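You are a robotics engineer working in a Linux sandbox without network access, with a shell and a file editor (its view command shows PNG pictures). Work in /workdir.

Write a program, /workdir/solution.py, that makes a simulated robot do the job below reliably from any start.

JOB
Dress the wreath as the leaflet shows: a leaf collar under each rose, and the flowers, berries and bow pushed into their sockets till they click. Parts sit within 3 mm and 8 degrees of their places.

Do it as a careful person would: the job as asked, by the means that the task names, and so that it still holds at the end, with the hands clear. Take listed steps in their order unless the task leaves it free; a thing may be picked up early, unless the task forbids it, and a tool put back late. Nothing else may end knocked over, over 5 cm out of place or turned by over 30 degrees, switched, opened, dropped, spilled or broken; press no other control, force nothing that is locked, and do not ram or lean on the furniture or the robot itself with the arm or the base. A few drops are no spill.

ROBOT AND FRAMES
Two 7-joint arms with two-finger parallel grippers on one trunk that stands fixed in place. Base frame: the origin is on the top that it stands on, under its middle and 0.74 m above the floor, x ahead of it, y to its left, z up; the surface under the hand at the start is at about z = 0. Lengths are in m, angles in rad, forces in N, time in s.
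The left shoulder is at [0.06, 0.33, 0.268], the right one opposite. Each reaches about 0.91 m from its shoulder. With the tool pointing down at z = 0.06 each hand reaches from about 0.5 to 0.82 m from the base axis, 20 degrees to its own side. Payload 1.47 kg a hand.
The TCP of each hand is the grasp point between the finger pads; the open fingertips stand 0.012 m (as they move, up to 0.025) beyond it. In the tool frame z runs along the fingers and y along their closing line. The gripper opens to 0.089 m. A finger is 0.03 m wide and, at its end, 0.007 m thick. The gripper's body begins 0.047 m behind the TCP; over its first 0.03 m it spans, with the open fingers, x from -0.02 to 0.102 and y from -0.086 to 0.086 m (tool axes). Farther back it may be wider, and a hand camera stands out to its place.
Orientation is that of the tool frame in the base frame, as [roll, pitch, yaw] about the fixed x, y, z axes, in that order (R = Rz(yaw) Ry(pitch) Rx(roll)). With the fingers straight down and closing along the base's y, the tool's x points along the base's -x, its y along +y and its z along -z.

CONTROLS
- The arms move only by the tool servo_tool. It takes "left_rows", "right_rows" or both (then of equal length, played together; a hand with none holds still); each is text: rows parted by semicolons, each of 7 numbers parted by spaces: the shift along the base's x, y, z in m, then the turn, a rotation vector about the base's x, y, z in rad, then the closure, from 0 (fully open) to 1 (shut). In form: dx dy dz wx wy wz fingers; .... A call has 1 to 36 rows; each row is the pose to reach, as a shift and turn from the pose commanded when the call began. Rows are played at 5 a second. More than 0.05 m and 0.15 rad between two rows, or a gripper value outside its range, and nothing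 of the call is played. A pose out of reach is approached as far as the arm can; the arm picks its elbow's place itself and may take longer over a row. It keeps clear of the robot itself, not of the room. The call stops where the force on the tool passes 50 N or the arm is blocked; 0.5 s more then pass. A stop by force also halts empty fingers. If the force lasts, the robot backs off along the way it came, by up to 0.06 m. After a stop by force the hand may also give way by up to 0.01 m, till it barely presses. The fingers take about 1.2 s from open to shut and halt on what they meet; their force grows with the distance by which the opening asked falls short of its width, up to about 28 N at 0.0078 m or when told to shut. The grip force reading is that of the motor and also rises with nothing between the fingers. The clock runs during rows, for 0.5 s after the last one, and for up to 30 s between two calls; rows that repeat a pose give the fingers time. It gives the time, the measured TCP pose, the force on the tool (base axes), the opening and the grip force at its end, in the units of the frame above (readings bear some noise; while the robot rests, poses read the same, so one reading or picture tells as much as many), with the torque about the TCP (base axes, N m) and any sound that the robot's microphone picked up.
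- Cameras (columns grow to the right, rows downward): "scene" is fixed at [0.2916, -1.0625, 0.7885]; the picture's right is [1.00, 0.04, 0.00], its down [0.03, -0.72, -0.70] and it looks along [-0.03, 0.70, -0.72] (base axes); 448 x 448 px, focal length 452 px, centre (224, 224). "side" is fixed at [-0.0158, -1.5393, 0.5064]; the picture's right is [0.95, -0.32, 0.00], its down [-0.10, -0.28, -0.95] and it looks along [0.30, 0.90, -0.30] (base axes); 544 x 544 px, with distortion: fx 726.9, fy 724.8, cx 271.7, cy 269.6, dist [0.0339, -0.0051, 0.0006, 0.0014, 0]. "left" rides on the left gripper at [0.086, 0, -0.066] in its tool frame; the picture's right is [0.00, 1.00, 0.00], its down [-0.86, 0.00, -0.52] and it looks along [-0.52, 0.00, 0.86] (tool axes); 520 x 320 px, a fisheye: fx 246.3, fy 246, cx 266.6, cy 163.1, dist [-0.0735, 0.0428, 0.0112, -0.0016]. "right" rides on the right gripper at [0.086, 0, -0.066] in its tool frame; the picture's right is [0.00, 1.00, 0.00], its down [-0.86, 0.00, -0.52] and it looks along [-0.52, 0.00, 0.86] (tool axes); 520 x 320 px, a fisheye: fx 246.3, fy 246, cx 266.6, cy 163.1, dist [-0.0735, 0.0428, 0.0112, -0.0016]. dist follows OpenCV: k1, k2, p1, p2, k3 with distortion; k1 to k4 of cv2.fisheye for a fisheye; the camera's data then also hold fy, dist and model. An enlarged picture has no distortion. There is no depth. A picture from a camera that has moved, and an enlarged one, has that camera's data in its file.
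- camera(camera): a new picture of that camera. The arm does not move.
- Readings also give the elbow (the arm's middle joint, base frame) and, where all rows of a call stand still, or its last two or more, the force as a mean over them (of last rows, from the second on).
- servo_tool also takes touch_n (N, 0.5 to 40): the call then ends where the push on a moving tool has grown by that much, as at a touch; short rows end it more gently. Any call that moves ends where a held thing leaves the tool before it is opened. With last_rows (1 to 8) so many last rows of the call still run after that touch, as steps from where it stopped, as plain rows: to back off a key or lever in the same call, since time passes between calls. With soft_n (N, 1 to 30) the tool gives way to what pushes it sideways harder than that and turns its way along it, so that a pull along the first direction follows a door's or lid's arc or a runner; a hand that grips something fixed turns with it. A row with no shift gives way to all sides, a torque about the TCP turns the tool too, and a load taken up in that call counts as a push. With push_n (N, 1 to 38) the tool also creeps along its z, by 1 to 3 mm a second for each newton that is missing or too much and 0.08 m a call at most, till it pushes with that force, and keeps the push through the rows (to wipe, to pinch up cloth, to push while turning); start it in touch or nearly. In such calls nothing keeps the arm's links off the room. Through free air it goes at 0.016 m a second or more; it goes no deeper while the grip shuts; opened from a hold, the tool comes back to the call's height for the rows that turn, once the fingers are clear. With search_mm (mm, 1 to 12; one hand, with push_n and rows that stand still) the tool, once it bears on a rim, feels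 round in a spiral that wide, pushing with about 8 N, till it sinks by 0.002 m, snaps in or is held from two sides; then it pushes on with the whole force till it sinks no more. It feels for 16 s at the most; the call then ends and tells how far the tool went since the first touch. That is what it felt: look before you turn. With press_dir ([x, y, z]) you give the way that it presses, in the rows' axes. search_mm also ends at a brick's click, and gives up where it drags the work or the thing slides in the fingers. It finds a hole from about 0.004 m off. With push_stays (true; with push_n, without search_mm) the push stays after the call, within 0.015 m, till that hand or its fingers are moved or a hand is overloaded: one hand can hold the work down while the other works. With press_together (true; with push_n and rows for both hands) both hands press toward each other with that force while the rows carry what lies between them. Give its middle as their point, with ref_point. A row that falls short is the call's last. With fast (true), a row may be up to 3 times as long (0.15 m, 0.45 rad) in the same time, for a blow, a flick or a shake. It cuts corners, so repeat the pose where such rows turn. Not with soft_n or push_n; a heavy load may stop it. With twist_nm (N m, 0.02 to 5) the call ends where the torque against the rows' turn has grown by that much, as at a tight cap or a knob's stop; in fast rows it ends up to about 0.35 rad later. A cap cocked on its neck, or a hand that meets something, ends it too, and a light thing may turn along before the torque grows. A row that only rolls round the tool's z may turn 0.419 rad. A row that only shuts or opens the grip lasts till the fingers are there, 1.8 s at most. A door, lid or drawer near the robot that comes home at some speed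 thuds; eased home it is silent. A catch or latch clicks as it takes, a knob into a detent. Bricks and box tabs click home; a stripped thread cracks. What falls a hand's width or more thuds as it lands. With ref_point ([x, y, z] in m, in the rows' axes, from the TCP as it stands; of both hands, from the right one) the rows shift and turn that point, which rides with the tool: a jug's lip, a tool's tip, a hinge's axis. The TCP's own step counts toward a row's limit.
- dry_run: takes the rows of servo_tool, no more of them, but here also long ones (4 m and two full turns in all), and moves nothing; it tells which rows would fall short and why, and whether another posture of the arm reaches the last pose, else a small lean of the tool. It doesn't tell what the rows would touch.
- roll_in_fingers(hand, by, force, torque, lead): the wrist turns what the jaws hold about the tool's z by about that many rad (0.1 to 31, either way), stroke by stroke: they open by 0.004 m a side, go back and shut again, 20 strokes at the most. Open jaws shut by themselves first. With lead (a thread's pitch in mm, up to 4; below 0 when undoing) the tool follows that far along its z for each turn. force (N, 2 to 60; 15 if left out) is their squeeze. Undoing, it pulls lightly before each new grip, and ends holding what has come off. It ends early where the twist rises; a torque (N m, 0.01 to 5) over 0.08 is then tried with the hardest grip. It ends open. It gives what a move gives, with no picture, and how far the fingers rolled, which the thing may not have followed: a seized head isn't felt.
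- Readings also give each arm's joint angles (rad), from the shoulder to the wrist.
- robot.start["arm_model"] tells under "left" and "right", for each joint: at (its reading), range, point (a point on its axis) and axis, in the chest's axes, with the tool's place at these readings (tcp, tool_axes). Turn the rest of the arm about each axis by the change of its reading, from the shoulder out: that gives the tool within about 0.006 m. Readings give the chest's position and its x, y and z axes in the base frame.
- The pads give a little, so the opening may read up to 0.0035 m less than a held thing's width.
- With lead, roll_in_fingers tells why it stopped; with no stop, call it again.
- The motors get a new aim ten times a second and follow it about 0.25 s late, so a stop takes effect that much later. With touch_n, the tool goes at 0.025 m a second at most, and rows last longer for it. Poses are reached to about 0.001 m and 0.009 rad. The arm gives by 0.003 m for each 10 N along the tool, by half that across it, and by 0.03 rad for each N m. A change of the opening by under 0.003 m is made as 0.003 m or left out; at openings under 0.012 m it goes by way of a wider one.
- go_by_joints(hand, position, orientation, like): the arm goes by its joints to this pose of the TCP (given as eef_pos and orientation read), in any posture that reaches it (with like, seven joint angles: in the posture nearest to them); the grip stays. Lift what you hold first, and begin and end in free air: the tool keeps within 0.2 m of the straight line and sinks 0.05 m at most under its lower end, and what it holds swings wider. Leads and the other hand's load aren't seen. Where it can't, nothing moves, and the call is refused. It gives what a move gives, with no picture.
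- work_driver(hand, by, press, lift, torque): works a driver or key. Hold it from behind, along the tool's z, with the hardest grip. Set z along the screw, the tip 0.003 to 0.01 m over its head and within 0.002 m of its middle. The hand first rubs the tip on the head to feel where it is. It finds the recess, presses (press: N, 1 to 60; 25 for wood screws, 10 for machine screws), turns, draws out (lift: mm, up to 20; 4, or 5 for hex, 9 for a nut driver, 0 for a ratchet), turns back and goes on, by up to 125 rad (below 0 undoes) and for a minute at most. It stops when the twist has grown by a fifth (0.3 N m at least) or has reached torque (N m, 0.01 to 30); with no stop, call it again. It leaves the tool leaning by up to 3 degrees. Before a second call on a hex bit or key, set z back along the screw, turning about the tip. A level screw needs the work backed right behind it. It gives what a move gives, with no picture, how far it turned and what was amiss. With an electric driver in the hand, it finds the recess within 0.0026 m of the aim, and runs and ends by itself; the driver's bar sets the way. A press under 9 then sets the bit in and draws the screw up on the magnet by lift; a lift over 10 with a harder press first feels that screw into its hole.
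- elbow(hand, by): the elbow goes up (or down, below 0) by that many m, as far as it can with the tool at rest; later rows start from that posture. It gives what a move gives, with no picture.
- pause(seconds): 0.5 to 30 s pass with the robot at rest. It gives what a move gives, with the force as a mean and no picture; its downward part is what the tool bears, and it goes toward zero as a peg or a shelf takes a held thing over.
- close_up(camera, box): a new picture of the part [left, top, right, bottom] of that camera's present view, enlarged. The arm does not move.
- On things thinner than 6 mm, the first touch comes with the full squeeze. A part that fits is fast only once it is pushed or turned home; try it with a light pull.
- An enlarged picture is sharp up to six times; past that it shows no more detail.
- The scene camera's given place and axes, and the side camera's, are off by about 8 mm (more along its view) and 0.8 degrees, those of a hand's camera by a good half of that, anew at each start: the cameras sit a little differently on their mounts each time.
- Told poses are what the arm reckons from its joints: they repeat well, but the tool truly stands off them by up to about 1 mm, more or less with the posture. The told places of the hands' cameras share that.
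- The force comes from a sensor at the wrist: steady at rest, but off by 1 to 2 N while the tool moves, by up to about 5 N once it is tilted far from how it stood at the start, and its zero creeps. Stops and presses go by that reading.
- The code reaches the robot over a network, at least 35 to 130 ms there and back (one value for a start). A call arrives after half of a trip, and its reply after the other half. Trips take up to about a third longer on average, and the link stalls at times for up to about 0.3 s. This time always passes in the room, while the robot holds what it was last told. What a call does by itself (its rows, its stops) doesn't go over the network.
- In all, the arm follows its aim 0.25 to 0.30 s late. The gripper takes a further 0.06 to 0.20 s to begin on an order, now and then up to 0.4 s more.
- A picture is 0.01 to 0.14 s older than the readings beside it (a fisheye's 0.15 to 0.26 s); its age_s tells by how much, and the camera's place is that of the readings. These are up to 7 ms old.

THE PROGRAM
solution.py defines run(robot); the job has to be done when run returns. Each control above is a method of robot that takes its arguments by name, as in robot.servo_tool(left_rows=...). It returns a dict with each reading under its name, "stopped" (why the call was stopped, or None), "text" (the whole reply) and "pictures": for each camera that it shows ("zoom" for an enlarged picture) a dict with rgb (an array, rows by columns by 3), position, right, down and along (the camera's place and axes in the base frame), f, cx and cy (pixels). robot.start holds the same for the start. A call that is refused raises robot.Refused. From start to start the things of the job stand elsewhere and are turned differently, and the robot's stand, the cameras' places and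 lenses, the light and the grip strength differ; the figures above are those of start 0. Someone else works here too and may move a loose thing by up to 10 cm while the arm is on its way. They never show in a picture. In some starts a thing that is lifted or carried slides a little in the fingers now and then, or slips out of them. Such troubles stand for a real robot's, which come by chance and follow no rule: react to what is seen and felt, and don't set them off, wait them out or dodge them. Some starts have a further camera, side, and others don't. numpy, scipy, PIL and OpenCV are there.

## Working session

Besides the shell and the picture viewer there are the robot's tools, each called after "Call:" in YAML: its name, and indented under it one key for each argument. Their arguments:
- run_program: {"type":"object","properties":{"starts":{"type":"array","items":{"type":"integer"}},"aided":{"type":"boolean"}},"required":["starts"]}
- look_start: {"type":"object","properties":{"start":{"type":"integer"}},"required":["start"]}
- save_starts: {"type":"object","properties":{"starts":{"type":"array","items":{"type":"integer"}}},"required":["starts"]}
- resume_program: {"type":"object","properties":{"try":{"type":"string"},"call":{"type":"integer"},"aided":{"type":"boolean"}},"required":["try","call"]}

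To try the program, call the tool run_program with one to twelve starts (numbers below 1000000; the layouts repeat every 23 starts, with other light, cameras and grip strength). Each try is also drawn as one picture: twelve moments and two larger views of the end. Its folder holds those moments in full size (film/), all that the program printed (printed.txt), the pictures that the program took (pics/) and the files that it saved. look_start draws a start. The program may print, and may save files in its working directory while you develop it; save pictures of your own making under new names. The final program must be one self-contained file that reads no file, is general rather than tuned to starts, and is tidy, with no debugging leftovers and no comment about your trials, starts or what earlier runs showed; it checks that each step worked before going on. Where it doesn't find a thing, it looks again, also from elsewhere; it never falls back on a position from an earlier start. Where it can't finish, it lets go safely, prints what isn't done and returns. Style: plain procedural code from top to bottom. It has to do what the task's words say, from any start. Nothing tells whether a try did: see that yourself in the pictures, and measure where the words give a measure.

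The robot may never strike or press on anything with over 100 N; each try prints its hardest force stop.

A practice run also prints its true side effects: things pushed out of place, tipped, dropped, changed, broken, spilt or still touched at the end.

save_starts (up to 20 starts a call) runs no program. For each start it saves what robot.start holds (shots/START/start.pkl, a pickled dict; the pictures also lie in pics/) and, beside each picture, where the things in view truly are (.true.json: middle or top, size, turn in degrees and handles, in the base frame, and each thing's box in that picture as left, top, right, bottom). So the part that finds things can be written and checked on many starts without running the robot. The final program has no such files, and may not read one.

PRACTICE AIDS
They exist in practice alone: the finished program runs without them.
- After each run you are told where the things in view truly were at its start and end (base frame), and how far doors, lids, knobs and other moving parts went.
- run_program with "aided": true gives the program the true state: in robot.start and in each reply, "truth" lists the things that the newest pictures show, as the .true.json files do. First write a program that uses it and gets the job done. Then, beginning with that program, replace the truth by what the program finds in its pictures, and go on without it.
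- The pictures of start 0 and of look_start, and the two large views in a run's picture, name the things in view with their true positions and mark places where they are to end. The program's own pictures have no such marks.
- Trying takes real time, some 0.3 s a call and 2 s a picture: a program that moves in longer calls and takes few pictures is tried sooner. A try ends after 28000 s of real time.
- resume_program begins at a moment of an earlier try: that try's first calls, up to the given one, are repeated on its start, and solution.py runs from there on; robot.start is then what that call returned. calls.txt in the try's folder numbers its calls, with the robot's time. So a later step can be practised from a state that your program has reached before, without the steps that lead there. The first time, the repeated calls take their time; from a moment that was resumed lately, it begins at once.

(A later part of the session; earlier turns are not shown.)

Call:
run_program:
  starts: [50,51,52,53,54,55,56,57,58,59,60,61]

```text
start 50: the program ran to its end; ended at 1893 s after 1253 calls; force stops 0; side effects: none; picture: runs/043_start50/film.png
truly, at the start (base frame, m): leaf collar middle [0.168, 0.005, 0.016], turned 96.0 degrees; leaf collar middle [0.14, 0.143, 0.013], turned 158.0 degrees; leaf collar middle [0.294, -0.009, 0.016], turned -38.0 degrees; leaf collar middle [0.33, 0.152, 0.016], turned -39.0 degrees; leaf collar middle [0.468, 0.02, 0.016], turned -116.0 degrees; leaf collar middle [0.5, 0.139, 0.016], turned 58.0 degrees; yellow mum middle [0.19, -0.07, 0.031], turned -90.0 degrees; purple rose middle [0.458, -0.464, 0.025], turned -172.0 degrees; berry pick middle [0.228, -0.467, 0.031], turned 179.0 degrees;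 pink rose middle [0.487, -0.592, 0.032], turned -171.0 degrees; yellow mum middle [0.47, -0.07, 0.031], turned -90.0 degrees; cream rose middle [0.508, -0.683, 0.023], turned -84.0 degrees; berry pick middle [0.43, -0.682, 0.031], turned 117.0 degrees; cream rose middle [0.391, -0.586, 0.032], turned 29.0 degrees; yellow mum middle [0.292, -0.62, 0.029], turned -170.0 degrees; pink rose middle [0.38, -0.462, 0.032], turned 119.0 degrees
truly, at the end (base frame, m): leaf collar middle [0.449, -0.296, 0.036], turned 106.0 degrees; leaf collar middle [0.449, -0.188, 0.036], turned -164.0 degrees; leaf collar middle [0.261, -0.351, 0.036], turned -42.0 degrees; leaf collar middle [0.262, -0.132, 0.036], turned -41.0 degrees; leaf collar middle [0.367, -0.366, 0.036], turned -128.0 degrees; leaf collar middle [0.368, -0.117, 0.036], turned 48.0 degrees; yellow mum middle [0.221, -0.312, 0.051], turned -84.0 degrees; purple rose middle [0.26, -0.351, 0.054], turned -172.0 degrees; berry pick middle [0.312, -0.37, 0.053], turned 133.0 degrees; pink rose middle [0.369, -0.117, 0.054], turned 162.0 degrees; yellow mum middle [0.415, -0.34, 0.051], turned 151.0 degrees; cream rose middle [0.449, -0.189, 0.054], turned -117.0 degrees; berry pick middle [0.46, -0.242, 0.053], turned 172.0 degrees; cream rose middle [0.448, -0.296, 0.054], turned -28.0 degrees; yellow mum middle [0.222, -0.169, 0.051], turned 135.0 degrees; pink rose middle [0.367, -0.366, 0.054], turned -49.0 degrees
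#1253 The wreath is dressed.

start 51: the program ran to its end; ended at 1481 s after 948 calls; force stops 0; side effects: none; picture: runs/043_start51/film.png
truly, at the start (base frame, m): leaf collar middle [0.141, 0.014, 0.013], turned -6.0 degrees; leaf collar middle [0.135, 0.163, 0.012], turned -21.0 degrees; leaf collar middle [0.33, 0.04, 0.016], turned -56.0 degrees; leaf collar middle [0.337, 0.199, 0.016], turned -149.0 degrees; leaf collar middle [0.486, 0.062, 0.016], turned 89.0 degrees; leaf collar middle [0.466, 0.235, 0.013], turned 122.0 degrees; yellow mum middle [0.244, 0.018, 0.029], turned 97.0 degrees; purple rose middle [0.524, -0.489, 0.023], turned 97.0 degrees; berry pick middle [0.362, -0.635, 0.031], turned 77.0 degrees; pink rose middle [0.5, -0.574, 0.032], turned 7.0 degrees; yellow mum middle [0.47, -0.07, 0.031], turned -90.0 degrees; cream rose middle [0.452, -0.706, 0.023], turned -80.0 degrees; berry pick middle [0.15, -0.555, 0.022], turned 144.0 degrees; cream rose middle [0.145, -0.444, 0.023], turned 76.0 degrees; yellow mum middle [0.24, -0.712, 0.02], turned 1.0 degrees; pink rose middle [0.38, -0.485, 0.034], turned -90.0 degrees
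truly, at the end (base frame, m): leaf collar middle [0.368, -0.362, 0.036], turned -14.0 degrees; leaf collar middle [0.448, -0.184, 0.036], turned -13.0 degrees; leaf collar middle [0.262, -0.349, 0.036], turned -43.0 degrees; leaf collar middle [0.26, -0.128, 0.036], turned -162.0 degrees; leaf collar middle [0.449, -0.29, 0.036], turned 88.0 degrees; leaf collar middle [0.367, -0.114, 0.036], turned 112.0 degrees; yellow mum middle [0.222, -0.31, 0.051], turned -170.0 degrees; purple rose middle [0.262, -0.349, 0.054], turned -94.0 degrees; berry pick middle [0.46, -0.238, 0.053], turned -105.0 degrees; pink rose middle [0.367, -0.113, 0.054], turned -32.0 degrees; yellow mum middle [0.416, -0.336, 0.051], turned 169.0 degrees; cream rose middle [0.449, -0.291, 0.054], turned -174.0 degrees; berry pick middle [0.313, -0.367, 0.053], turned -44.0 degrees; cream rose middle [0.448, -0.184, 0.054], turned -109.0 degrees; yellow mum middle [0.221, -0.167, 0.051], turned 28.0 degrees; pink rose middle [0.368, -0.362, 0.054], turned -109.0 degrees
#948 The wreath is dressed.

start 52: the program ran to its end; ended at 1552 s after 992 calls; force stops 0; side effects: none; picture: runs/043_start52/film.png
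truly, at the start (base frame, m): leaf collar middle [0.202, 0.037, 0.016], turned -178.0 degrees; leaf collar middle [0.203, 0.141, 0.016], turned 24.0 degrees; leaf collar middle [0.295, -0.023, 0.016], turned -92.0 degrees; leaf collar middle [0.35, 0.127, 0.016], turned -82.0 degrees; leaf collar middle [0.451, 0.03, 0.016], turned 162.0 degrees; leaf collar middle [0.473, 0.203, 0.016], turned -73.0 degrees; yellow mum middle [0.172, -0.046, 0.029], turned -85.0 degrees; purple rose middle [0.465, -0.49, 0.034], turned -90.0 degrees; berry pick middle [0.272, -0.715, 0.022], turned 24.0 degrees; pink rose middle [0.465, -0.575, 0.034], turned -90.0 degrees; yellow mum middle [0.47, -0.07, 0.031], turned -90.0 degrees; cream rose middle [0.509, -0.655, 0.023], turned 2.0 degrees; berry pick middle [0.199, -0.654, 0.031], turned 118.0 degrees; cream rose middle [0.38, -0.57, 0.034], turned -90.0 degrees; yellow mum middle [0.231, -0.439, 0.029], turned 67.0 degrees; pink rose middle [0.308, -0.503, 0.025], turned 62.0 degrees
truly, at the end (base frame, m): leaf collar middle [0.451, -0.293, 0.036], turned 175.0 degrees; leaf collar middle [0.45, -0.186, 0.036], turned 34.0 degrees; leaf collar middle [0.264, -0.35, 0.036], turned -110.0 degrees; leaf collar middle [0.262, -0.13, 0.036], turned -77.0 degrees; leaf collar middle [0.37, -0.364, 0.036], turned 161.0 degrees; leaf collar middle [0.369, -0.115, 0.036], turned -78.0 degrees; yellow mum middle [0.418, -0.337, 0.051], turned 163.0 degrees; purple rose middle [0.264, -0.351, 0.054], turned -62.0 degrees; berry pick middle [0.314, -0.111, 0.053], turned 24.0 degrees; pink rose middle [0.369, -0.115, 0.054], turned 144.0 degrees; yellow mum middle [0.224, -0.313, 0.051], turned 143.0 degrees; cream rose middle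 [0.45, -0.186, 0.054], turned -65.0 degrees; berry pick middle [0.462, -0.239, 0.053], turned 30.0 degrees; cream rose middle [0.451, -0.293, 0.054], turned -94.0 degrees; yellow mum middle [0.417, -0.142, 0.051], turned -94.0 degrees; pink rose middle [0.37, -0.364, 0.054], turned -87.0 degrees
#992 The wreath is dressed.

start 53: the program ran to its end; ended at 1803 s after 1150 calls; force stops 0; side effects: none; picture: runs/043_start53/film.png
truly, at the start (base frame, m): leaf collar middle [0.199, 0.018, 0.016], turned -166.0 degrees; leaf collar middle [0.142, 0.142, 0.013], turned 66.0 degrees; leaf collar middle [0.375, 0.024, 0.016], turned 150.0 degrees; leaf collar middle [0.33, 0.152, 0.016], turned -39.0 degrees; leaf collar middle [0.512, 0.054, 0.015], turned 90.0 degrees; leaf collar middle [0.487, 0.17, 0.016], turned -70.0 degrees; yellow mum middle [0.19, -0.07, 0.031], turned -90.0 degrees; purple rose middle [0.465, -0.49, 0.034], turned -90.0 degrees; berry pick middle [0.173, -0.439, 0.031], turned 115.0 degrees; pink rose middle [0.446, -0.556, 0.032], turned -86.0 degrees; yellow mum middle [0.47, -0.07, 0.031], turned -90.0 degrees; cream rose middle [0.486, -0.668, 0.032], turned -179.0 degrees; berry pick middle [0.385, -0.528, 0.027], turned 35.0 degrees; cream rose middle [0.152, -0.588, 0.023], turned -9.0 degrees; yellow mum middle [0.207, -0.504, 0.029], turned 173.0 degrees; pink rose middle [0.38, -0.485, 0.034], turned -91.0 degrees
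truly, at the end (base frame, m): leaf collar middle [0.368, -0.363, 0.036], turned -161.0 degrees; leaf collar middle [0.448, -0.184, 0.036], turned 61.0 degrees; leaf collar middle [0.262, -0.349, 0.036], turned 38.0 degrees; leaf collar middle [0.261, -0.129, 0.036], turned -39.0 degrees; leaf collar middle [0.448, -0.292, 0.036], turned 77.0 degrees; leaf collar middle [0.367, -0.114, 0.036], turned -64.0 degrees; yellow mum middle [0.416, -0.336, 0.051], turned 53.0 degrees; purple rose middle [0.262, -0.349, 0.054], turned 28.0 degrees; berry pick middle [0.313, -0.367, 0.053], turned -144.0 degrees; pink rose middle [0.367, -0.114, 0.054], turned 152.0 degrees; yellow mum middle [0.222, -0.311, 0.051], turned 130.0 degrees; cream rose middle [0.449, -0.292, 0.054], turned 160.0 degrees; berry pick middle [0.46, -0.238, 0.053], turned -101.0 degrees; cream rose middle [0.448, -0.184, 0.054], turned -35.0 degrees; yellow mum middle [0.222, -0.167, 0.051], turned -99.0 degrees; pink rose middle [0.368, -0.363, 0.054], turned 114.0 degrees
#1150 The wreath is dressed.

start 54: the program ran to its end; ended at 1619 s after 1034 calls; force stops 0; side effects: none; picture: runs/043_start54/film.png
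truly, at the start (base frame, m): leaf collar middle [0.189, 0.006, 0.016], turned 82.0 degrees; leaf collar middle [0.167, 0.163, 0.016], turned -147.0 degrees; leaf collar middle [0.33, 0.04, 0.016], turned -56.0 degrees; leaf collar middle [0.31, 0.158, 0.016], turned 168.0 degrees; leaf collar middle [0.456, 0.091, 0.016], turned -8.0 degrees; leaf collar middle [0.448, 0.234, 0.013], turned 100.0 degrees; yellow mum middle [0.19, -0.07, 0.031], turned -90.0 degrees; purple rose middle [0.162, -0.51, 0.032], turned -69.0 degrees; berry pick middle [0.235, -0.492, 0.031], turned -130.0 degrees; pink rose middle [0.509, -0.557, 0.023], turned 91.0 degrees; yellow mum middle [0.47, -0.07, 0.031], turned -90.0 degrees; cream rose middle [0.466, -0.689, 0.032], turned -163.0 degrees; berry pick middle [0.238, -0.711, 0.022], turned -127.0 degrees; cream rose middle [0.38, -0.57, 0.034], turned -90.0 degrees; yellow mum middle [0.307, -0.458, 0.023], turned -173.0 degrees; pink rose middle [0.38, -0.45, 0.032], turned -179.0 degrees
truly, at the end (base frame, m): leaf collar middle [0.369, -0.362, 0.036], turned 87.0 degrees; leaf collar middle [0.449, -0.184, 0.036], turned -145.0 degrees; leaf collar middle [0.262, -0.349, 0.036], turned -49.0 degrees; leaf collar middle [0.261, -0.129, 0.036], turned -153.0 degrees; leaf collar middle [0.449, -0.292, 0.036], turned -10.0 degrees; leaf collar middle [0.367, -0.114, 0.036], turned 96.0 degrees; yellow mum middle [0.417, -0.336, 0.051], turned 109.0 degrees; purple rose middle [0.262, -0.349, 0.054], turned -44.0 degrees; berry pick middle [0.314, -0.367, 0.053], turned 176.0 degrees; pink rose middle [0.369, -0.363, 0.054], turned 8.0 degrees; yellow mum middle [0.223, -0.311, 0.051], turned 131.0 degrees; cream rose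 middle [0.449, -0.292, 0.054], turned 129.0 degrees; berry pick middle [0.313, -0.11, 0.053], turned -136.0 degrees; cream rose middle [0.449, -0.184, 0.054], turned 164.0 degrees; yellow mum middle [0.222, -0.167, 0.051], turned -25.0 degrees; pink rose middle [0.368, -0.114, 0.054], turned -158.0 degrees
#1034 The wreath is dressed.

start 55: the program ran to its end; ended at 1614 s after 1059 calls; force stops 0; side effects: none; picture: runs/043_start55/film.png
truly, at the start (base frame, m): leaf collar middle [0.151, 0.004, 0.015], turned 5.0 degrees; leaf collar middle [0.171, 0.175, 0.016], turned 70.0 degrees; leaf collar middle [0.288, 0.017, 0.016], turned -104.0 degrees; leaf collar middle [0.322, 0.234, 0.013], turned -97.0 degrees; leaf collar middle [0.46, 0.035, 0.016], turned -170.0 degrees; leaf collar middle [0.49, 0.209, 0.016], turned -106.0 degrees; yellow mum middle [0.19, -0.07, 0.031], turned -90.0 degrees; purple rose middle [0.484, -0.48, 0.032], turned 120.0 degrees; berry pick middle [0.349, -0.557, 0.031], turned 28.0 degrees; pink rose middle [0.465, -0.575, 0.034], turned -90.0 degrees; yellow mum middle [0.406, 0.186, 0.029], turned 19.0 degrees; cream rose middle [0.451, -0.677, 0.032], turned -178.0 degrees; berry pick middle [0.232, -0.659, 0.031], turned 143.0 degrees; cream rose middle [0.269, -0.561, 0.032], turned 24.0 degrees; yellow mum middle [0.188, -0.445, 0.029], turned -153.0 degrees; pink rose middle [0.362, -0.461, 0.032], turned 52.0 degrees
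truly, at the end (base frame, m): leaf collar middle [0.45, -0.293, 0.036], turned 36.0 degrees; leaf collar middle [0.449, -0.184, 0.036], turned -29.0 degrees; leaf collar middle [0.263, -0.35, 0.036], turned 25.0 degrees; leaf collar middle [0.261, -0.13, 0.036], turned -105.0 degrees; leaf collar middle [0.369, -0.364, 0.036], turned -170.0 degrees; leaf collar middle [0.367, -0.115, 0.036], turned -90.0 degrees; yellow mum middle [0.224, -0.313, 0.051], turned 164.0 degrees; purple rose middle [0.263, -0.351, 0.054], turned 8.0 degrees; berry pick middle [0.315, -0.369, 0.053], turned 11.0 degrees; pink rose middle [0.37, -0.364, 0.054], turned 167.0 degrees; yellow mum middle [0.418, -0.337, 0.051], turned -150.0 degrees; cream rose middle [0.449, -0.185, 0.054], turned 89.0 degrees; berry pick middle [0.313, -0.111, 0.053], turned 102.0 degrees; cream rose middle [0.45, -0.292, 0.054], turned 52.0 degrees; yellow mum middle [0.222, -0.169, 0.051], turned -38.0 degrees; pink rose middle [0.367, -0.115, 0.054], turned -116.0 degrees
#1059 The wreath is dressed.

start 56: the program ran to its end; ended at 1890 s after 1218 calls; force stops 0; side effects: none; picture: runs/043_start56/film.png
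truly, at the start (base frame, m): leaf collar middle [0.22, 0.04, 0.016], turned -90.0 degrees; leaf collar middle [0.184, 0.149, 0.016], turned -83.0 degrees; leaf collar middle [0.323, 0.073, 0.016], turned 59.0 degrees; leaf collar middle [0.36, 0.21, 0.016], turned -13.0 degrees; leaf collar middle [0.44, 0.04, 0.016], turned -22.0 degrees; leaf collar middle [0.467, 0.187, 0.016], turned -177.0 degrees; yellow mum middle [0.142, 0.025, 0.02], turned -121.0 degrees; purple rose middle [0.465, -0.49, 0.034], turned -90.0 degrees; berry pick middle [0.254, -0.46, 0.031], turned 56.0 degrees; pink rose middle [0.465, -0.575, 0.034], turned -90.0 degrees; yellow mum middle [0.47, -0.07, 0.031], turned -90.0 degrees; cream rose middle [0.465, -0.66, 0.034], turned -90.0 degrees; berry pick middle [0.362, -0.613, 0.031], turned 98.0 degrees; cream rose middle [0.38, -0.57, 0.034], turned -90.0 degrees; yellow mum middle [0.218, -0.624, 0.029], turned -175.0 degrees; pink rose middle [0.341, -0.486, 0.032], turned 84.0 degrees
truly, at the end (base frame, m): leaf collar middle [0.37, -0.365, 0.036], turned -80.0 degrees; leaf collar middle [0.449, -0.187, 0.036], turned -83.0 degrees; leaf collar middle [0.263, -0.352, 0.036], turned 15.0 degrees; leaf collar middle [0.262, -0.13, 0.036], turned -12.0 degrees; leaf collar middle [0.451, -0.294, 0.036], turned -31.0 degrees; leaf collar middle [0.369, -0.116, 0.036], turned 165.0 degrees; yellow mum middle [0.417, -0.338, 0.051], turned 80.0 degrees; purple rose middle [0.263, -0.351, 0.054], turned -83.0 degrees; berry pick middle [0.315, -0.369, 0.053], turned 79.0 degrees; pink rose middle [0.369, -0.116, 0.054], turned 163.0 degrees; yellow mum middle [0.223, -0.313, 0.051], turned 155.0 degrees; cream rose middle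 [0.45, -0.186, 0.054], turned 175.0 degrees; berry pick middle [0.314, -0.112, 0.053], turned 77.0 degrees; cream rose middle [0.45, -0.294, 0.054], turned -164.0 degrees; yellow mum middle [0.223, -0.169, 0.051], turned -179.0 degrees; pink rose middle [0.369, -0.365, 0.054], turned 42.0 degrees
#1218 The wreath is dressed.

start 57: the program ran to its end; ended at 1820 s after 1145 calls; force stops 0; side effects: none; picture: runs/043_start57/film.png
truly, at the start (base frame, m): leaf collar middle [0.22, 0.04, 0.016], turned -90.0 degrees; leaf collar middle [0.137, 0.195, 0.013], turned 17.0 degrees; leaf collar middle [0.319, 0.065, 0.016], turned 85.0 degrees; leaf collar middle [0.341, 0.213, 0.016], turned 140.0 degrees; leaf collar middle [0.496, 0.085, 0.016], turned 39.0 degrees; leaf collar middle [0.491, 0.231, 0.014], turned -42.0 degrees; yellow mum middle [0.19, -0.07, 0.031], turned -90.0 degrees; purple rose middle [0.465, -0.49, 0.034], turned -90.0 degrees; berry pick middle [0.257, -0.485, 0.031], turned -175.0 degrees; pink rose middle [0.523, -0.699, 0.023], turned 20.0 degrees; yellow mum middle [0.431, -0.017, 0.029], turned 157.0 degrees; cream rose middle [0.306, -0.718, 0.023], turned -157.0 degrees; berry pick middle [0.524, -0.493, 0.022], turned 87.0 degrees; cream rose middle [0.188, -0.674, 0.032], turned 127.0 degrees; yellow mum middle [0.381, -0.455, 0.029], turned -130.0 degrees; pink rose middle [0.36, -0.536, 0.032], turned 0.0 degrees
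truly, at the end (base frame, m): 
#1145 Not done: berry at socket 11

start 58: the program ran to its end; ended at 1514 s after 1004 calls; force stops 0; side effects: none; picture: runs/043_start58/film.png
truly, at the start (base frame, m): leaf collar middle [0.168, 0.044, 0.016], turned 169.0 degrees; leaf collar middle [0.22, 0.152, 0.016], turned -73.0 degrees; leaf collar middle [0.39, -0.025, 0.016], turned -97.0 degrees; leaf collar middle [0.364, 0.183, 0.016], turned 101.0 degrees; leaf collar middle [0.491, 0.033, 0.016], turned 159.0 degrees; leaf collar middle [0.492, 0.202, 0.016], turned 100.0 degrees; yellow mum middle [0.171, -0.042, 0.029], turned 81.0 degrees; purple rose middle [0.465, -0.49, 0.034], turned -90.0 degrees; berry pick middle [0.233, -0.67, 0.031], turned -45.0 degrees; pink rose middle [0.4, -0.597, 0.032], turned 10.0 degrees; yellow mum middle [0.47, -0.07, 0.031], turned -90.0 degrees; cream rose middle [0.519, -0.685, 0.023], turned 79.0 degrees; berry pick middle [0.331, -0.584, 0.031], turned 50.0 degrees; cream rose middle [0.308, -0.713, 0.023], turned 167.0 degrees; yellow mum middle [0.19, -0.41, 0.031], turned -90.0 degrees; pink rose middle [0.335, -0.453, 0.032], turned 109.0 degrees
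truly, at the end (base frame, m): leaf collar middle [0.449, -0.294, 0.036], turned 165.0 degrees; leaf collar middle [0.448, -0.186, 0.036], turned -72.0 degrees; leaf collar middle [0.262, -0.352, 0.036], turned 5.0 degrees; leaf collar middle [0.26, -0.131, 0.036], turned 99.0 degrees; leaf collar middle [0.368, -0.365, 0.036], turned 163.0 degrees; leaf collar middle [0.367, -0.116, 0.036], turned 98.0 degrees; yellow mum middle [0.417, -0.338, 0.051], turned -39.0 degrees; purple rose middle [0.262, -0.352, 0.054], turned -122.0 degrees; berry pick middle [0.311, -0.112, 0.053], turned -144.0 degrees; pink rose middle [0.366, -0.116, 0.054], turned -109.0 degrees; yellow mum middle [0.222, -0.314, 0.051], turned 144.0 degrees; cream rose middle [0.449, -0.293, 0.054], turned -5.0 degrees; berry pick middle [0.46, -0.239, 0.053], turned -28.0 degrees; cream rose middle [0.448, -0.186, 0.054], turned 59.0 degrees; yellow mum middle [0.414, -0.142, 0.051], turned 97.0 degrees; pink rose middle [0.369, -0.365, 0.054], turned -3.0 degrees
#1004 The wreath is dressed.

start 59: the program ran to its end; ended at 2041 s after 1278 calls; force stops 0; side effects: none; picture: runs/043_start59/film.png
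truly, at the start (base frame, m): leaf collar middle [0.194, 0.05, 0.016], turned -26.0 degrees; leaf collar middle [0.15, 0.18, 0.015], turned 8.0 degrees; leaf collar middle [0.33, 0.04, 0.016], turned -56.0 degrees; leaf collar middle [0.33, 0.152, 0.016], turned -39.0 degrees; leaf collar middle [0.44, 0.04, 0.016], turned -22.0 degrees; leaf collar middle [0.491, 0.181, 0.016], turned -42.0 degrees; yellow mum middle [0.19, -0.07, 0.031], turned -90.0 degrees; purple rose middle [0.305, -0.54, 0.032], turned -82.0 degrees; berry pick middle [0.338, -0.601, 0.03], turned -47.0 degrees; pink rose middle [0.508, -0.574, 0.023], turned -119.0 degrees; yellow mum middle [0.47, -0.07, 0.031], turned -90.0 degrees; cream rose middle [0.509, -0.708, 0.023], turned 138.0 degrees; berry pick middle [0.224, -0.69, 0.031], turned 27.0 degrees; cream rose middle [0.38, -0.57, 0.034], turned -91.0 degrees; yellow mum middle [0.195, -0.618, 0.029], turned 116.0 degrees; pink rose middle [0.415, -0.458, 0.032], turned 145.0 degrees
truly, at the end (base frame, m): leaf collar middle [0.45, -0.292, 0.036], turned -27.0 degrees; leaf collar middle [0.368, -0.114, 0.036], turned 104.0 degrees; leaf collar middle [0.262, -0.349, 0.036], turned -22.0 degrees; leaf collar middle [0.449, -0.185, 0.036], turned -38.0 degrees; leaf collar middle [0.368, -0.363, 0.036], turned -19.0 degrees; leaf collar middle [0.261, -0.129, 0.036], turned -49.0 degrees; yellow mum middle [0.222, -0.167, 0.051], turned 96.0 degrees; purple rose middle [0.262, -0.349, 0.054], turned -116.0 degrees; berry pick middle [0.314, -0.367, 0.053], turned 79.0 degrees; pink rose middle [0.368, -0.114, 0.054], turned -145.0 degrees; yellow mum middle [0.222, -0.311, 0.051], turned 142.0 degrees; cream rose middle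 [0.449, -0.184, 0.054], turned 72.0 degrees; berry pick middle [0.461, -0.238, 0.053], turned -91.0 degrees; cream rose middle [0.449, -0.292, 0.054], turned -127.0 degrees; yellow mum middle [0.416, -0.14, 0.051], turned 114.0 degrees; pink rose middle [0.369, -0.363, 0.054], turned 22.0 degrees
#1278 Not done: berry at socket 11

start 60: the program ran to its end; ended at 1606 s after 1010 calls; force stops 0; side effects: none; picture: runs/043_start60/film.png
truly, at the start (base frame, m): leaf collar middle [0.146, 0.049, 0.014], turned 4.0 degrees; leaf collar middle [0.159, 0.165, 0.016], turned 56.0 degrees; leaf collar middle [0.279, 0.007, 0.016], turned -123.0 degrees; leaf collar middle [0.352, 0.166, 0.016], turned -87.0 degrees; leaf collar middle [0.519, 0.068, 0.013], turned -13.0 degrees; leaf collar middle [0.467, 0.195, 0.016], turned 78.0 degrees; yellow mum middle [0.427, 0.034, 0.029], turned 153.0 degrees; purple rose middle [0.373, -0.704, 0.023], turned -70.0 degrees; berry pick middle [0.246, -0.596, 0.029], turned 113.0 degrees; pink rose middle [0.475, -0.637, 0.032], turned -179.0 degrees; yellow mum middle [0.47, -0.07, 0.031], turned -90.0 degrees; cream rose middle [0.503, -0.711, 0.023], turned 29.0 degrees; berry pick middle [0.304, -0.714, 0.022], turned 178.0 degrees; cream rose middle [0.368, -0.596, 0.032], turned 33.0 degrees; yellow mum middle [0.146, -0.457, 0.02], turned 38.0 degrees; pink rose middle [0.429, -0.479, 0.032], turned -134.0 degrees
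truly, at the end (base frame, m): leaf collar middle [0.37, -0.363, 0.036], turned -42.0 degrees; leaf collar middle [0.448, -0.183, 0.036], turned 53.0 degrees; leaf collar middle [0.263, -0.35, 0.036], turned -96.0 degrees; leaf collar middle [0.261, -0.129, 0.036], turned -75.0 degrees; leaf collar middle [0.449, -0.29, 0.036], turned 49.0 degrees; leaf collar middle [0.366, -0.114, 0.036], turned 78.0 degrees; yellow mum middle [0.417, -0.335, 0.051], turned 114.0 degrees; purple rose middle [0.263, -0.35, 0.054], turned 139.0 degrees; berry pick middle [0.461, -0.237, 0.053], turned -125.0 degrees; pink rose middle [0.367, -0.114, 0.054], turned 116.0 degrees; yellow mum middle [0.223, -0.312, 0.051], turned 133.0 degrees; cream rose middle [0.448, -0.183, 0.054], turned -86.0 degrees; berry pick middle [0.312, -0.11, 0.053], turned 96.0 degrees; cream rose middle [0.45, -0.291, 0.054], turned -30.0 degrees; yellow mum middle [0.415, -0.14, 0.051], turned 17.0 degrees; pink rose middle [0.37, -0.363, 0.054], turned 161.0 degrees
#1010 The wreath is dressed.

start 61: the program ran to its end; ended at 1512 s after 969 calls; force stops 0; side effects: none; picture: runs/043_start61/film.png
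truly, at the start (base frame, m): leaf collar middle [0.22, 0.04, 0.016], turned -90.0 degrees; leaf collar middle [0.153, 0.159, 0.016], turned -7.0 degrees; leaf collar middle [0.33, 0.04, 0.016], turned -56.0 degrees; leaf collar middle [0.272, 0.167, 0.016], turned 49.0 degrees; leaf collar middle [0.476, 0.017, 0.016], turned -165.0 degrees; leaf collar middle [0.481, 0.197, 0.016], turned 44.0 degrees; yellow mum middle [0.14, -0.036, 0.02], turned -14.0 degrees; purple rose middle [0.315, -0.716, 0.023], turned -149.0 degrees; berry pick middle [0.137, -0.251, 0.022], turned -173.0 degrees; pink rose middle [0.518, -0.571, 0.023], turned 68.0 degrees; yellow mum middle [0.47, -0.07, 0.031], turned -90.0 degrees; cream rose middle [0.237, -0.555, 0.032], turned -103.0 degrees; berry pick middle [0.272, -0.438, 0.031], turned -108.0 degrees; cream rose middle [0.38, -0.57, 0.034], turned -90.0 degrees; yellow mum middle [0.161, -0.487, 0.029], turned -85.0 degrees; pink rose middle [0.348, -0.485, 0.032], turned -161.0 degrees
truly, at the end (base frame, m): leaf collar middle [0.368, -0.367, 0.036], turned -94.0 degrees; leaf collar middle [0.449, -0.188, 0.036], turned -52.0 degrees; leaf collar middle [0.261, -0.352, 0.036], turned 47.0 degrees; leaf collar middle [0.261, -0.131, 0.036], turned 29.0 degrees; leaf collar middle [0.448, -0.296, 0.036], turned -173.0 degrees; leaf collar middle [0.368, -0.117, 0.036], turned 42.0 degrees; yellow mum middle [0.416, -0.34, 0.051], turned -162.0 degrees; purple rose middle [0.261, -0.131, 0.054], turned -167.0 degrees; berry pick middle [0.313, -0.37, 0.053], turned 171.0 degrees; pink rose middle [0.368, -0.117, 0.054], turned -9.0 degrees; yellow mum middle [0.222, -0.313, 0.051], turned 143.0 degrees; cream rose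 middle [0.448, -0.295, 0.054], turned 147.0 degrees; berry pick middle [0.46, -0.242, 0.053], turned 82.0 degrees; cream rose middle [0.449, -0.188, 0.054], turned 103.0 degrees; yellow mum middle [0.222, -0.17, 0.051], turned 75.0 degrees; pink rose middle [0.367, -0.366, 0.054], turned 125.0 degrees
#969 The wreath is dressed.
```

```bash
cd /workdir && for s in 57 59; do echo "=== $s"; grep -n "berry\|survey\|lost" runs/043_start$s/out.txt | cut -c1-330 | tail -32; done
```

```text
=== 57
4:#63    survey 9 [('mum', 0.43, -0.02), ('mum', 0.47, -0.41), ('mum', 0.19, -0.07), ('mum', 0.38, -0.45), ('berry', 0.26, -0.49), ('purple', 0.47, -0.49), ('berry', 0.52, -0.49), ('berry', 0.2, -0.58), ('purple', 0.51, -0.6), ('pink', 0.36, -0.54), ('cream', 0.31, -0.72), ('cream', 0.18, -0.68), ('collar', 0.32, 0.07), ('collar
77:#289    look right ['berry [ 196.5 -581.9   36.6] 1deg 0.92', 'cream [ 187.6 -674.9   43.7] 1deg 0.96']
96:#365    look right ['pink [ 360.6 -536.2   43.5] 2deg 0.99', 'mum [ 381.5 -455.5   36.2] 2deg 1.02', 'purple [ 465.7 -489.6   45. ] 6deg 1.05', 'berry [ 257.2 -485.6   36.3] 1deg 0.98']
109:#416    look right ['purple [ 510.1 -599.6   34.8] 3deg 1.02', 'pink [ 524.3 -698.4   35.1] 1deg 0.95', 'berry [ 525.5 -698.5   25. ] 2deg 0.25']
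122:#467    look right ['purple [ 466.1 -489.6   45.5] 2deg 1.08', 'mum [ 470.2 -409.7   37.8] 5deg 1.09', 'berry [ 525.4 -492.4   27. ] 1deg 0.98', 'purple [ 510.7 -599.5   34.5] 4deg 1.09', 'mum [ 381.4 -455.2   35.9] 1deg 0.89']
136:#521    look right ['purple [ 510.1 -599.9   34. ] 0deg 1.11', 'berry [ 524.7 -492.5   27.4] 2deg 0.98']
159:#610 berry [ 257.2 -485.6   36.3] 1deg 0.98 0
161:#623    look right ['berry [ 257.2 -485.6   36. ] 0deg 1.00', 'berry [ 197.7 -581.6   37. ] 2deg 0.76', 'bow [ 187.6 -494.2   38.7] 21deg 1.47', 'bow [ 187.9 -494.3   38.7] 22deg 1.48']
166:#643    measured berry moved [-1.  -0.4  0.2] turned [-0.  1.  0.] contrast [0.45 0.62 0.46] aside [ 3.5 -0.5]
170:#651 berry in socket 3 at 996 s
171:#651 berry [ 524.7 -492.5   27.4] 2deg 0.98 0
173:#666    look right ['berry [ 525.2 -492.5   27. ] 3deg 0.96', 'mum [ 470.8 -410.3   38.3] 7deg 1.00']
176:#672 berry [ 197.7 -581.6   37. ] 2deg 0.76 0
178:#688    look right ['berry [ 197.2 -581.6   36. ] 2deg 0.94', 'bow [ 187.3 -493.9   38.7] 22deg 1.32']
183:#709    measured berry moved [-0.4 -0.6 -0.3] turned [ 0.  2. -0.] contrast [0.44 0.62 0.42] aside [ 3.75 -0.75]
187:#716 berry in socket 7 at 1107 s
249:#937 berry [ 525.2 -492.5   27. ] 3deg 0.96 1
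251:#952    look right ['berry [ 569.1 -570.6   15.7] 178deg 1.67']
252:#952 berry [ 569.1 -570.6   15.7] 178deg 1.67 0
255:#992    survey 9 [('berry', 0.55, -0.57)]
256:#992 berry [ 548.5 -573.1   34. ] 0deg 0.36 1
259:#1032    survey 9 [('berry', 0.55, -0.57)]
260:#1032 berry [ 550.  -570.1   34. ] 0deg 0.37 2
263:#1072    survey 9 [('berry', 0.55, -0.55)]
264:#1072 berry [ 553.  -552.1   34. ] 0deg 0.36 3
267:#1112    survey 9 [('berry', 0.55, -0.57)]
268:#1141    survey 9 [('berry', 0.54, -0.57)]
269:#1145 Not done: berry at socket 11
=== 59
4:#63    survey 9 [('mum', 0.47, -0.07), ('mum', 0.19, -0.07), ('mum', 0.49, -0.47), ('purple', 0.3, -0.54), ('mum', 0.2, -0.62), ('purple', 0.37, -0.71), ('berry', 0.22, -0.69), ('pink', 0.42, -0.46), ('pink', 0.51, -0.57), ('collar', 0.44, 0.04), ('collar', 0.33, 0.15), ('collar', 0.33, 0.04), ('collar', 0.19, 0.05), ('collar'
80:#306    look right ['purple [ 304.5 -540.4   42.1] 1deg 1.06', 'cream [ 379.5 -569.9   43.5] 5deg 1.03', 'berry [ 314.3 -620.4   24. ] 133deg 1.34']
94:#361    look right ['mum [ 492.2 -466.6   34.1] 3deg 1.09', 'pink [ 415.  -458.4   41.5] 3deg 0.93', 'berry [ 418.8 -462.2   37. ] 3deg 0.07']
122:#466    look right ['purple [ 304.9 -539.9   41.8] 1deg 1.09', 'mum [ 195.  -617.6   34.8] 3deg 1.12', 'berry [ 314.3 -620.4   23.6] 135deg 1.33']
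136:#520    look right ['purple [ 372.  -712.6   33. ] 1deg 1.11', 'berry [ 314.5 -621.1   23.8] 134deg 1.20']
158:#609 berry [ 314.5 -621.1   23.8] 134deg 1.20 0
160:#622    look right ['berry [ 224.6 -690.1   34.9] 3deg 0.99', 'berry [ 314.8 -620.5   23.3] 134deg 1.38']
166:#641 berry [310.1  70.1  28.2] 0deg 1.00 0
168:#655    look right ['berry [310.6  70.7  25. ] 51deg 0.99']
173:#674    measured berry moved [ 1.6  0.2 -0.9] turned [ 0.  0. -0.] contrast [0.7  0.8  0.69] aside [-0.5 -1. ]
180:#689 berry in socket 3 at 1045 s
181:#689 berry [ 224.6 -690.1   34.9] 3deg 0.99 0
183:#703    look right ['mum [ 194.8 -617.6   34.6] 4deg 1.10', 'berry [ 224.3 -689.6   34.2] 5deg 0.94']
188:#726    measured berry moved [-0.5 -0.1 -1.2] turned [-0.  8.  0.] contrast [0.51 0.78 0.56] aside [-0.5 -1.5]
192:#733 berry in socket 7 at 1116 s
234:#883    look right ['bow [ 157.1 -516.8   35.2] 33deg 1.33', 'berry [ 257.3 -401.    24.3] 141deg 0.26']
269:#1003 berry [ 263.  -409.4   34. ] 0deg 0.53 0
271:#1017    look right ['berry [ 257.4 -401.6   23.9] 135deg 0.77']
277:#1034 berry [350.1  70.2  28.2] 0deg 1.00 0
279:#1048    look right ['berry [375.8  74.2  26.7] 90deg 1.09']
284:#1058 berry [375.8  74.2  26.7] 90deg 1.09 1
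286:#1072    look right ['berry [375.5  74.3  27.3] 90deg 1.04']
290:#1081 berry [375.5  74.3  27.3] 90deg 1.04 2
292:#1095    look right ['berry [375.6  74.3  27.1] 91deg 1.04']
296:#1104 berry [375.6  74.3  27.1] 91deg 1.04 3
298:#1118    look right ['berry [375.5  74.3  27.2] 89deg 1.04']
302:#1157    survey 9 [('berry', 0.37, 0.07)]
303:#1187    survey 9 [('berry', 0.38, 0.07)]
304:#1216    survey 9 [('berry', 0.38, 0.07)]
305:#1245    survey 9 [('berry', 0.38, 0.07)]
306:#1274    survey 9 [('berry', 0.38, 0.07)]
307:#1278 Not done: berry at socket 11
```

View /workdir/runs/043_start57/film.png

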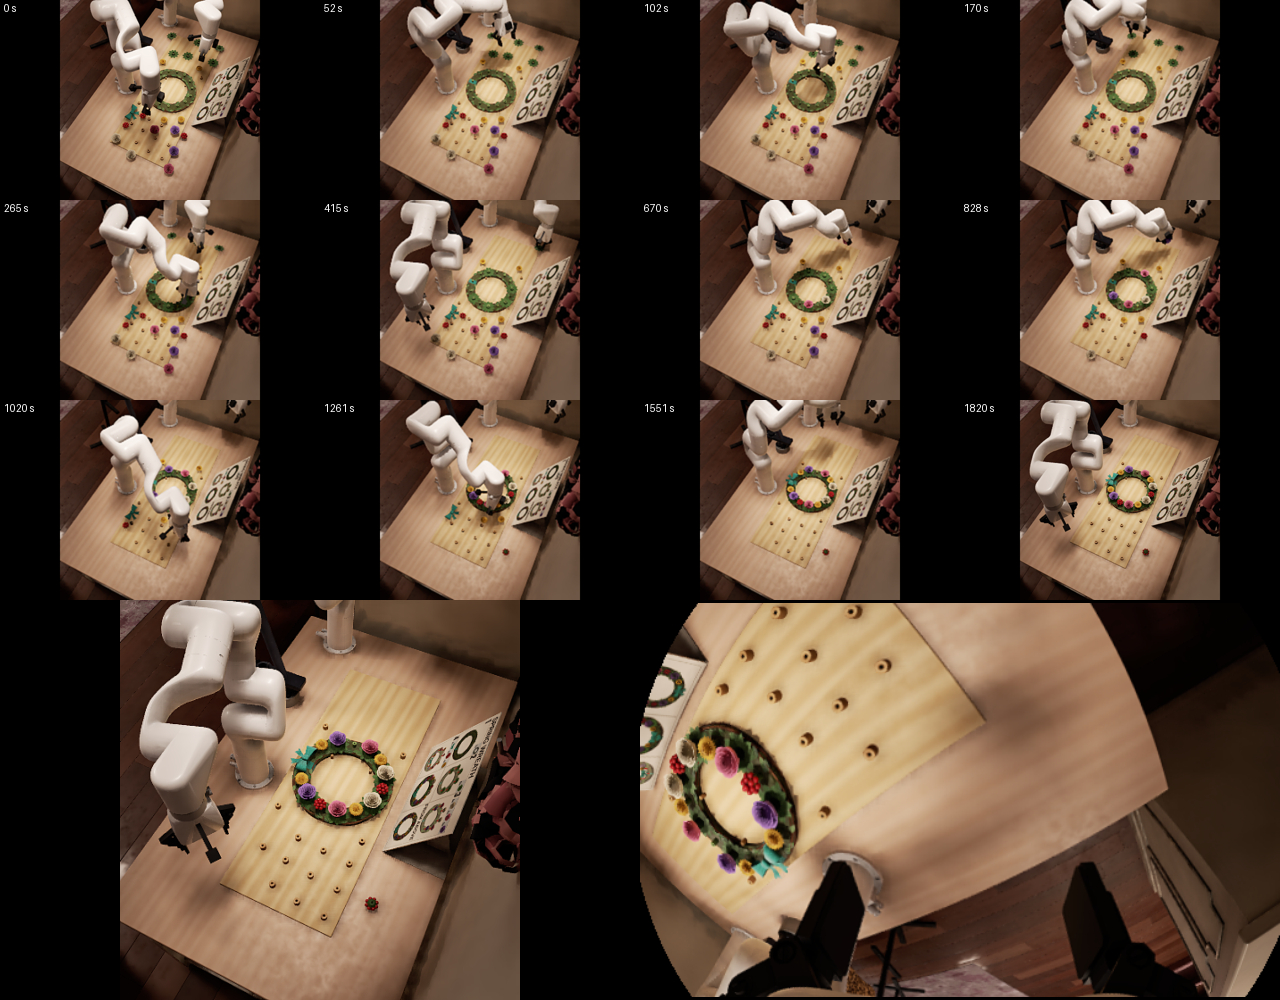

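View /workdir/runs/043_start59/film.png

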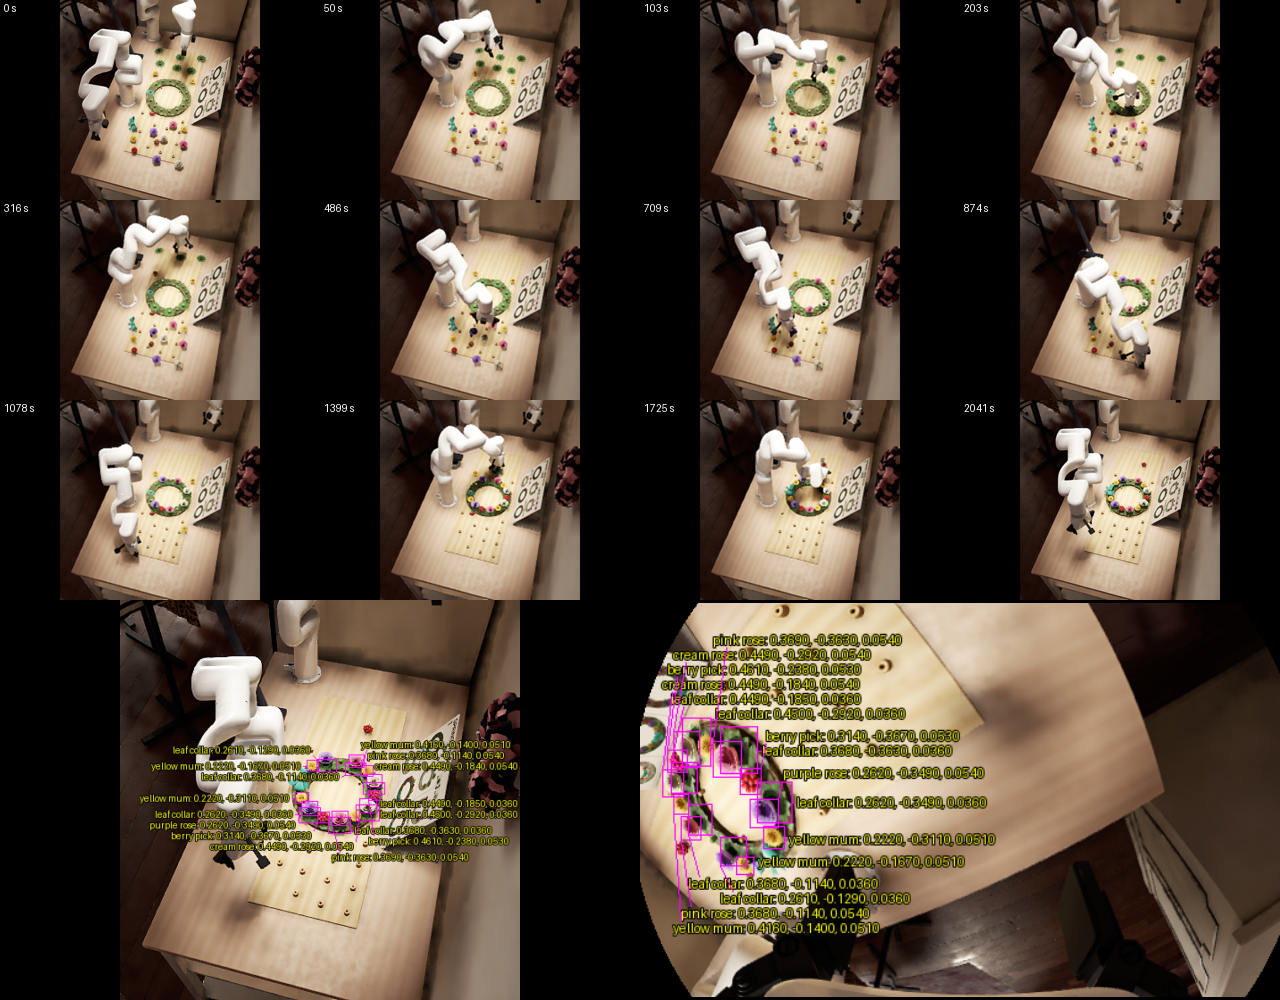

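```bash
cd /workdir && sed -n 171,176p runs/043_start57/out.txt | cut -c1-250; sed -n 249,256p runs/043_start57/out.txt | cut -c1-250; echo ====; sed -n 269,301p runs/043_start59/out.txt | cut -c1-250; cat lg.sh; cat pics.py; ls runs/043_start57/ck_* | tr '\n' ' '
```

```text
#651 berry [ 524.7 -492.5   27.4] 2deg 0.98 0
#656    sight 7 [-0.5  0.4  0. ]
#666    look right ['berry [ 525.2 -492.5   27. ] 3deg 0.96', 'mum [ 470.8 -410.3   38.3] 7deg 1.00']
#669    grasp lean 3 askew 0 room 7.3
#672    check 0.0 [112. -44.   0.]
#672 berry [ 197.7 -581.6   37. ] 2deg 0.76 0
#937 berry [ 525.2 -492.5   27. ] 3deg 0.96 1
#941    sight 11 [1.4 0.4 0. ]
#952    look right ['berry [ 569.1 -570.6   15.7] 178deg 1.67']
#952 berry [ 569.1 -570.6   15.7] 178deg 1.67 0
#955    sight 11 [0.8 0.2 0. ]
#964    look right []
#992    survey 9 [('berry', 0.55, -0.57)]
#992 berry [ 548.5 -573.1   34. ] 0deg 0.36 1
====
#1003 berry [ 263.  -409.4   34. ] 0deg 0.53 0
#1007    sight 11 [ 0.4 -0.8  0. ]
#1017    look right ['berry [ 257.4 -401.6   23.9] 135deg 0.77']
#1020    grasp lean 23 askew 117 room 2.6
#1023    check 1.63 [ 0.2 -0.5  0. ]
#1024    reached [ 0.3 -0.3 -0.1]
#1025    width 0.0379 [-0.5, 0.0, 0.8]
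#1032    laid down, lean 17, tilt 103, height 1.3
#1034 berry [350.1  70.2  28.2] 0deg 1.00 0
#1039    sight 11 [0.3 1.5 0. ]
#1048    look right ['berry [375.8  74.2  26.7] 90deg 1.09']
#1052    grasp lean 60 askew 30 room 7.9
#1055    check 0.94 [-0.2  2.   0. ]
#1056    reached [ -2.5 -71.6  41.5]
#1056    no grip 0.0508
#1058 berry [375.8  74.2  26.7] 90deg 1.09 1
#1063    sight 11 [0.  1.8 0. ]
#1072    look right ['berry [375.5  74.3  27.3] 90deg 1.04']
#1077    grasp lean 60 askew 30 room 7.0
#1079    reached [ -1.7 -72.3  42.8]
#1079    no grip 0.0508
#1081 berry [375.5  74.3  27.3] 90deg 1.04 2
#1086    sight 11 [0.1 1.6 0. ]
#1095    look right ['berry [375.6  74.3  27.1] 91deg 1.04']
#1100    grasp lean 61 askew 30 room 5.3
#1102    reached [  1.1 -81.5  45.8]
#1102    no grip 0.0508
#1104 berry [375.6  74.3  27.1] 91deg 1.04 3
#1109    sight 11 [-0.2  1.6  0. ]
#1118    look right ['berry [375.5  74.3  27.2] 89deg 1.04']
#1123    grasp lean 59 askew 30 room 6.9
#1125    reached [ -0.5 -70.1  41.9]
#1125    no grip 0.0508
#!/bin/bash
# usage: lg.sh run_startS from to
awk -v a="$2" -v b="$3" '/^#[0-9]+ /{n=substr($1,2)+0} n>=a && n<=b' runs/$1/log.txt | grep -v " pause \| close_up " | sed -e 's/dress>do_step>//; s/fetch>//' -e 's/ T \[[^]]*\]//' -e "s/'orientation': \[[^]]*\], //; s/'hand': //; s/'position': //; s/0\.00000/0/g; s/_rows//" | cut -c1-${4:-220}
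# python pics.py run_startS size cols call... : sheet of the program's pictures, by call number of log.txt
import sys,re,glob
from dv import *
def files(run):
    calls=[int(l.split()[0][1:]) for l in open(f'runs/{run}/log.txt') if re.match(r'#\d+ \S+ \S* ?(close_up|camera) ',l)]
    fs=sorted([f[:-4] for f in glob.glob(f'runs/{run}/pics/*.png') if not f.split('/')[-1].startswith('000_')],key=lambda f:int(f.split('/')[-1].split('_')[0]))
    fs=fs[-len(calls):]
    return dict(zip(calls,fs))
if __name__=='__main__':
    F=files(sys.argv[1]); n=int(sys.argv[2]); rows=[]
    for a in sys.argv[4:]:
        lo,hi=(map(int,a.split('-')) if '-' in a else (int(a),int(a)))
        for c in [c for c in F if lo<=c<=hi]:
            o=pic(F[c])['rgb']; o=cv2.resize(o,(n*o.shape[1]//o.shape[0],n),interpolation=cv2.INTER_AREA); rows.append(label((255*(o/255.)**.7).astype(np.uint8),str(c)))
    sheet(rows,int(sys.argv[3]))
runs/043_start57/ck_100.pkl runs/043_start57/ck_1035.pkl runs/043_start57/ck_1075.pkl runs/043_start57/ck_133.pkl runs/043_start57/ck_167.pkl runs/043_start57/ck_201.pkl runs/043_start57/ck_207.pkl runs/043_start57/ck_243.pkl runs/043_start57/ck_279.pkl runs/043_start57/ck_334.pkl runs/043_start57/ck_356.pkl runs/043_start57/ck_406.pkl runs/043_start57/ck_458.pkl runs/043_start57/ck_511.pkl runs/043_start57/ck_563.pkl runs/043_start57/ck_614.pkl runs/043_start57/ck_656.pkl runs/043_start57/ck_67.pkl runs/043_start57/ck_678.pkl runs/043_start57/ck_721.pkl runs/043_start57/ck_763.pkl runs/043_start57/ck_804.pkl runs/043_start57/ck_844.pkl runs/043_start57/ck_887.pkl runs/043_start57/ck_941.pkl runs/043_start57/ck_955.pkl runs/043_start57/ck_995.pkl 
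```

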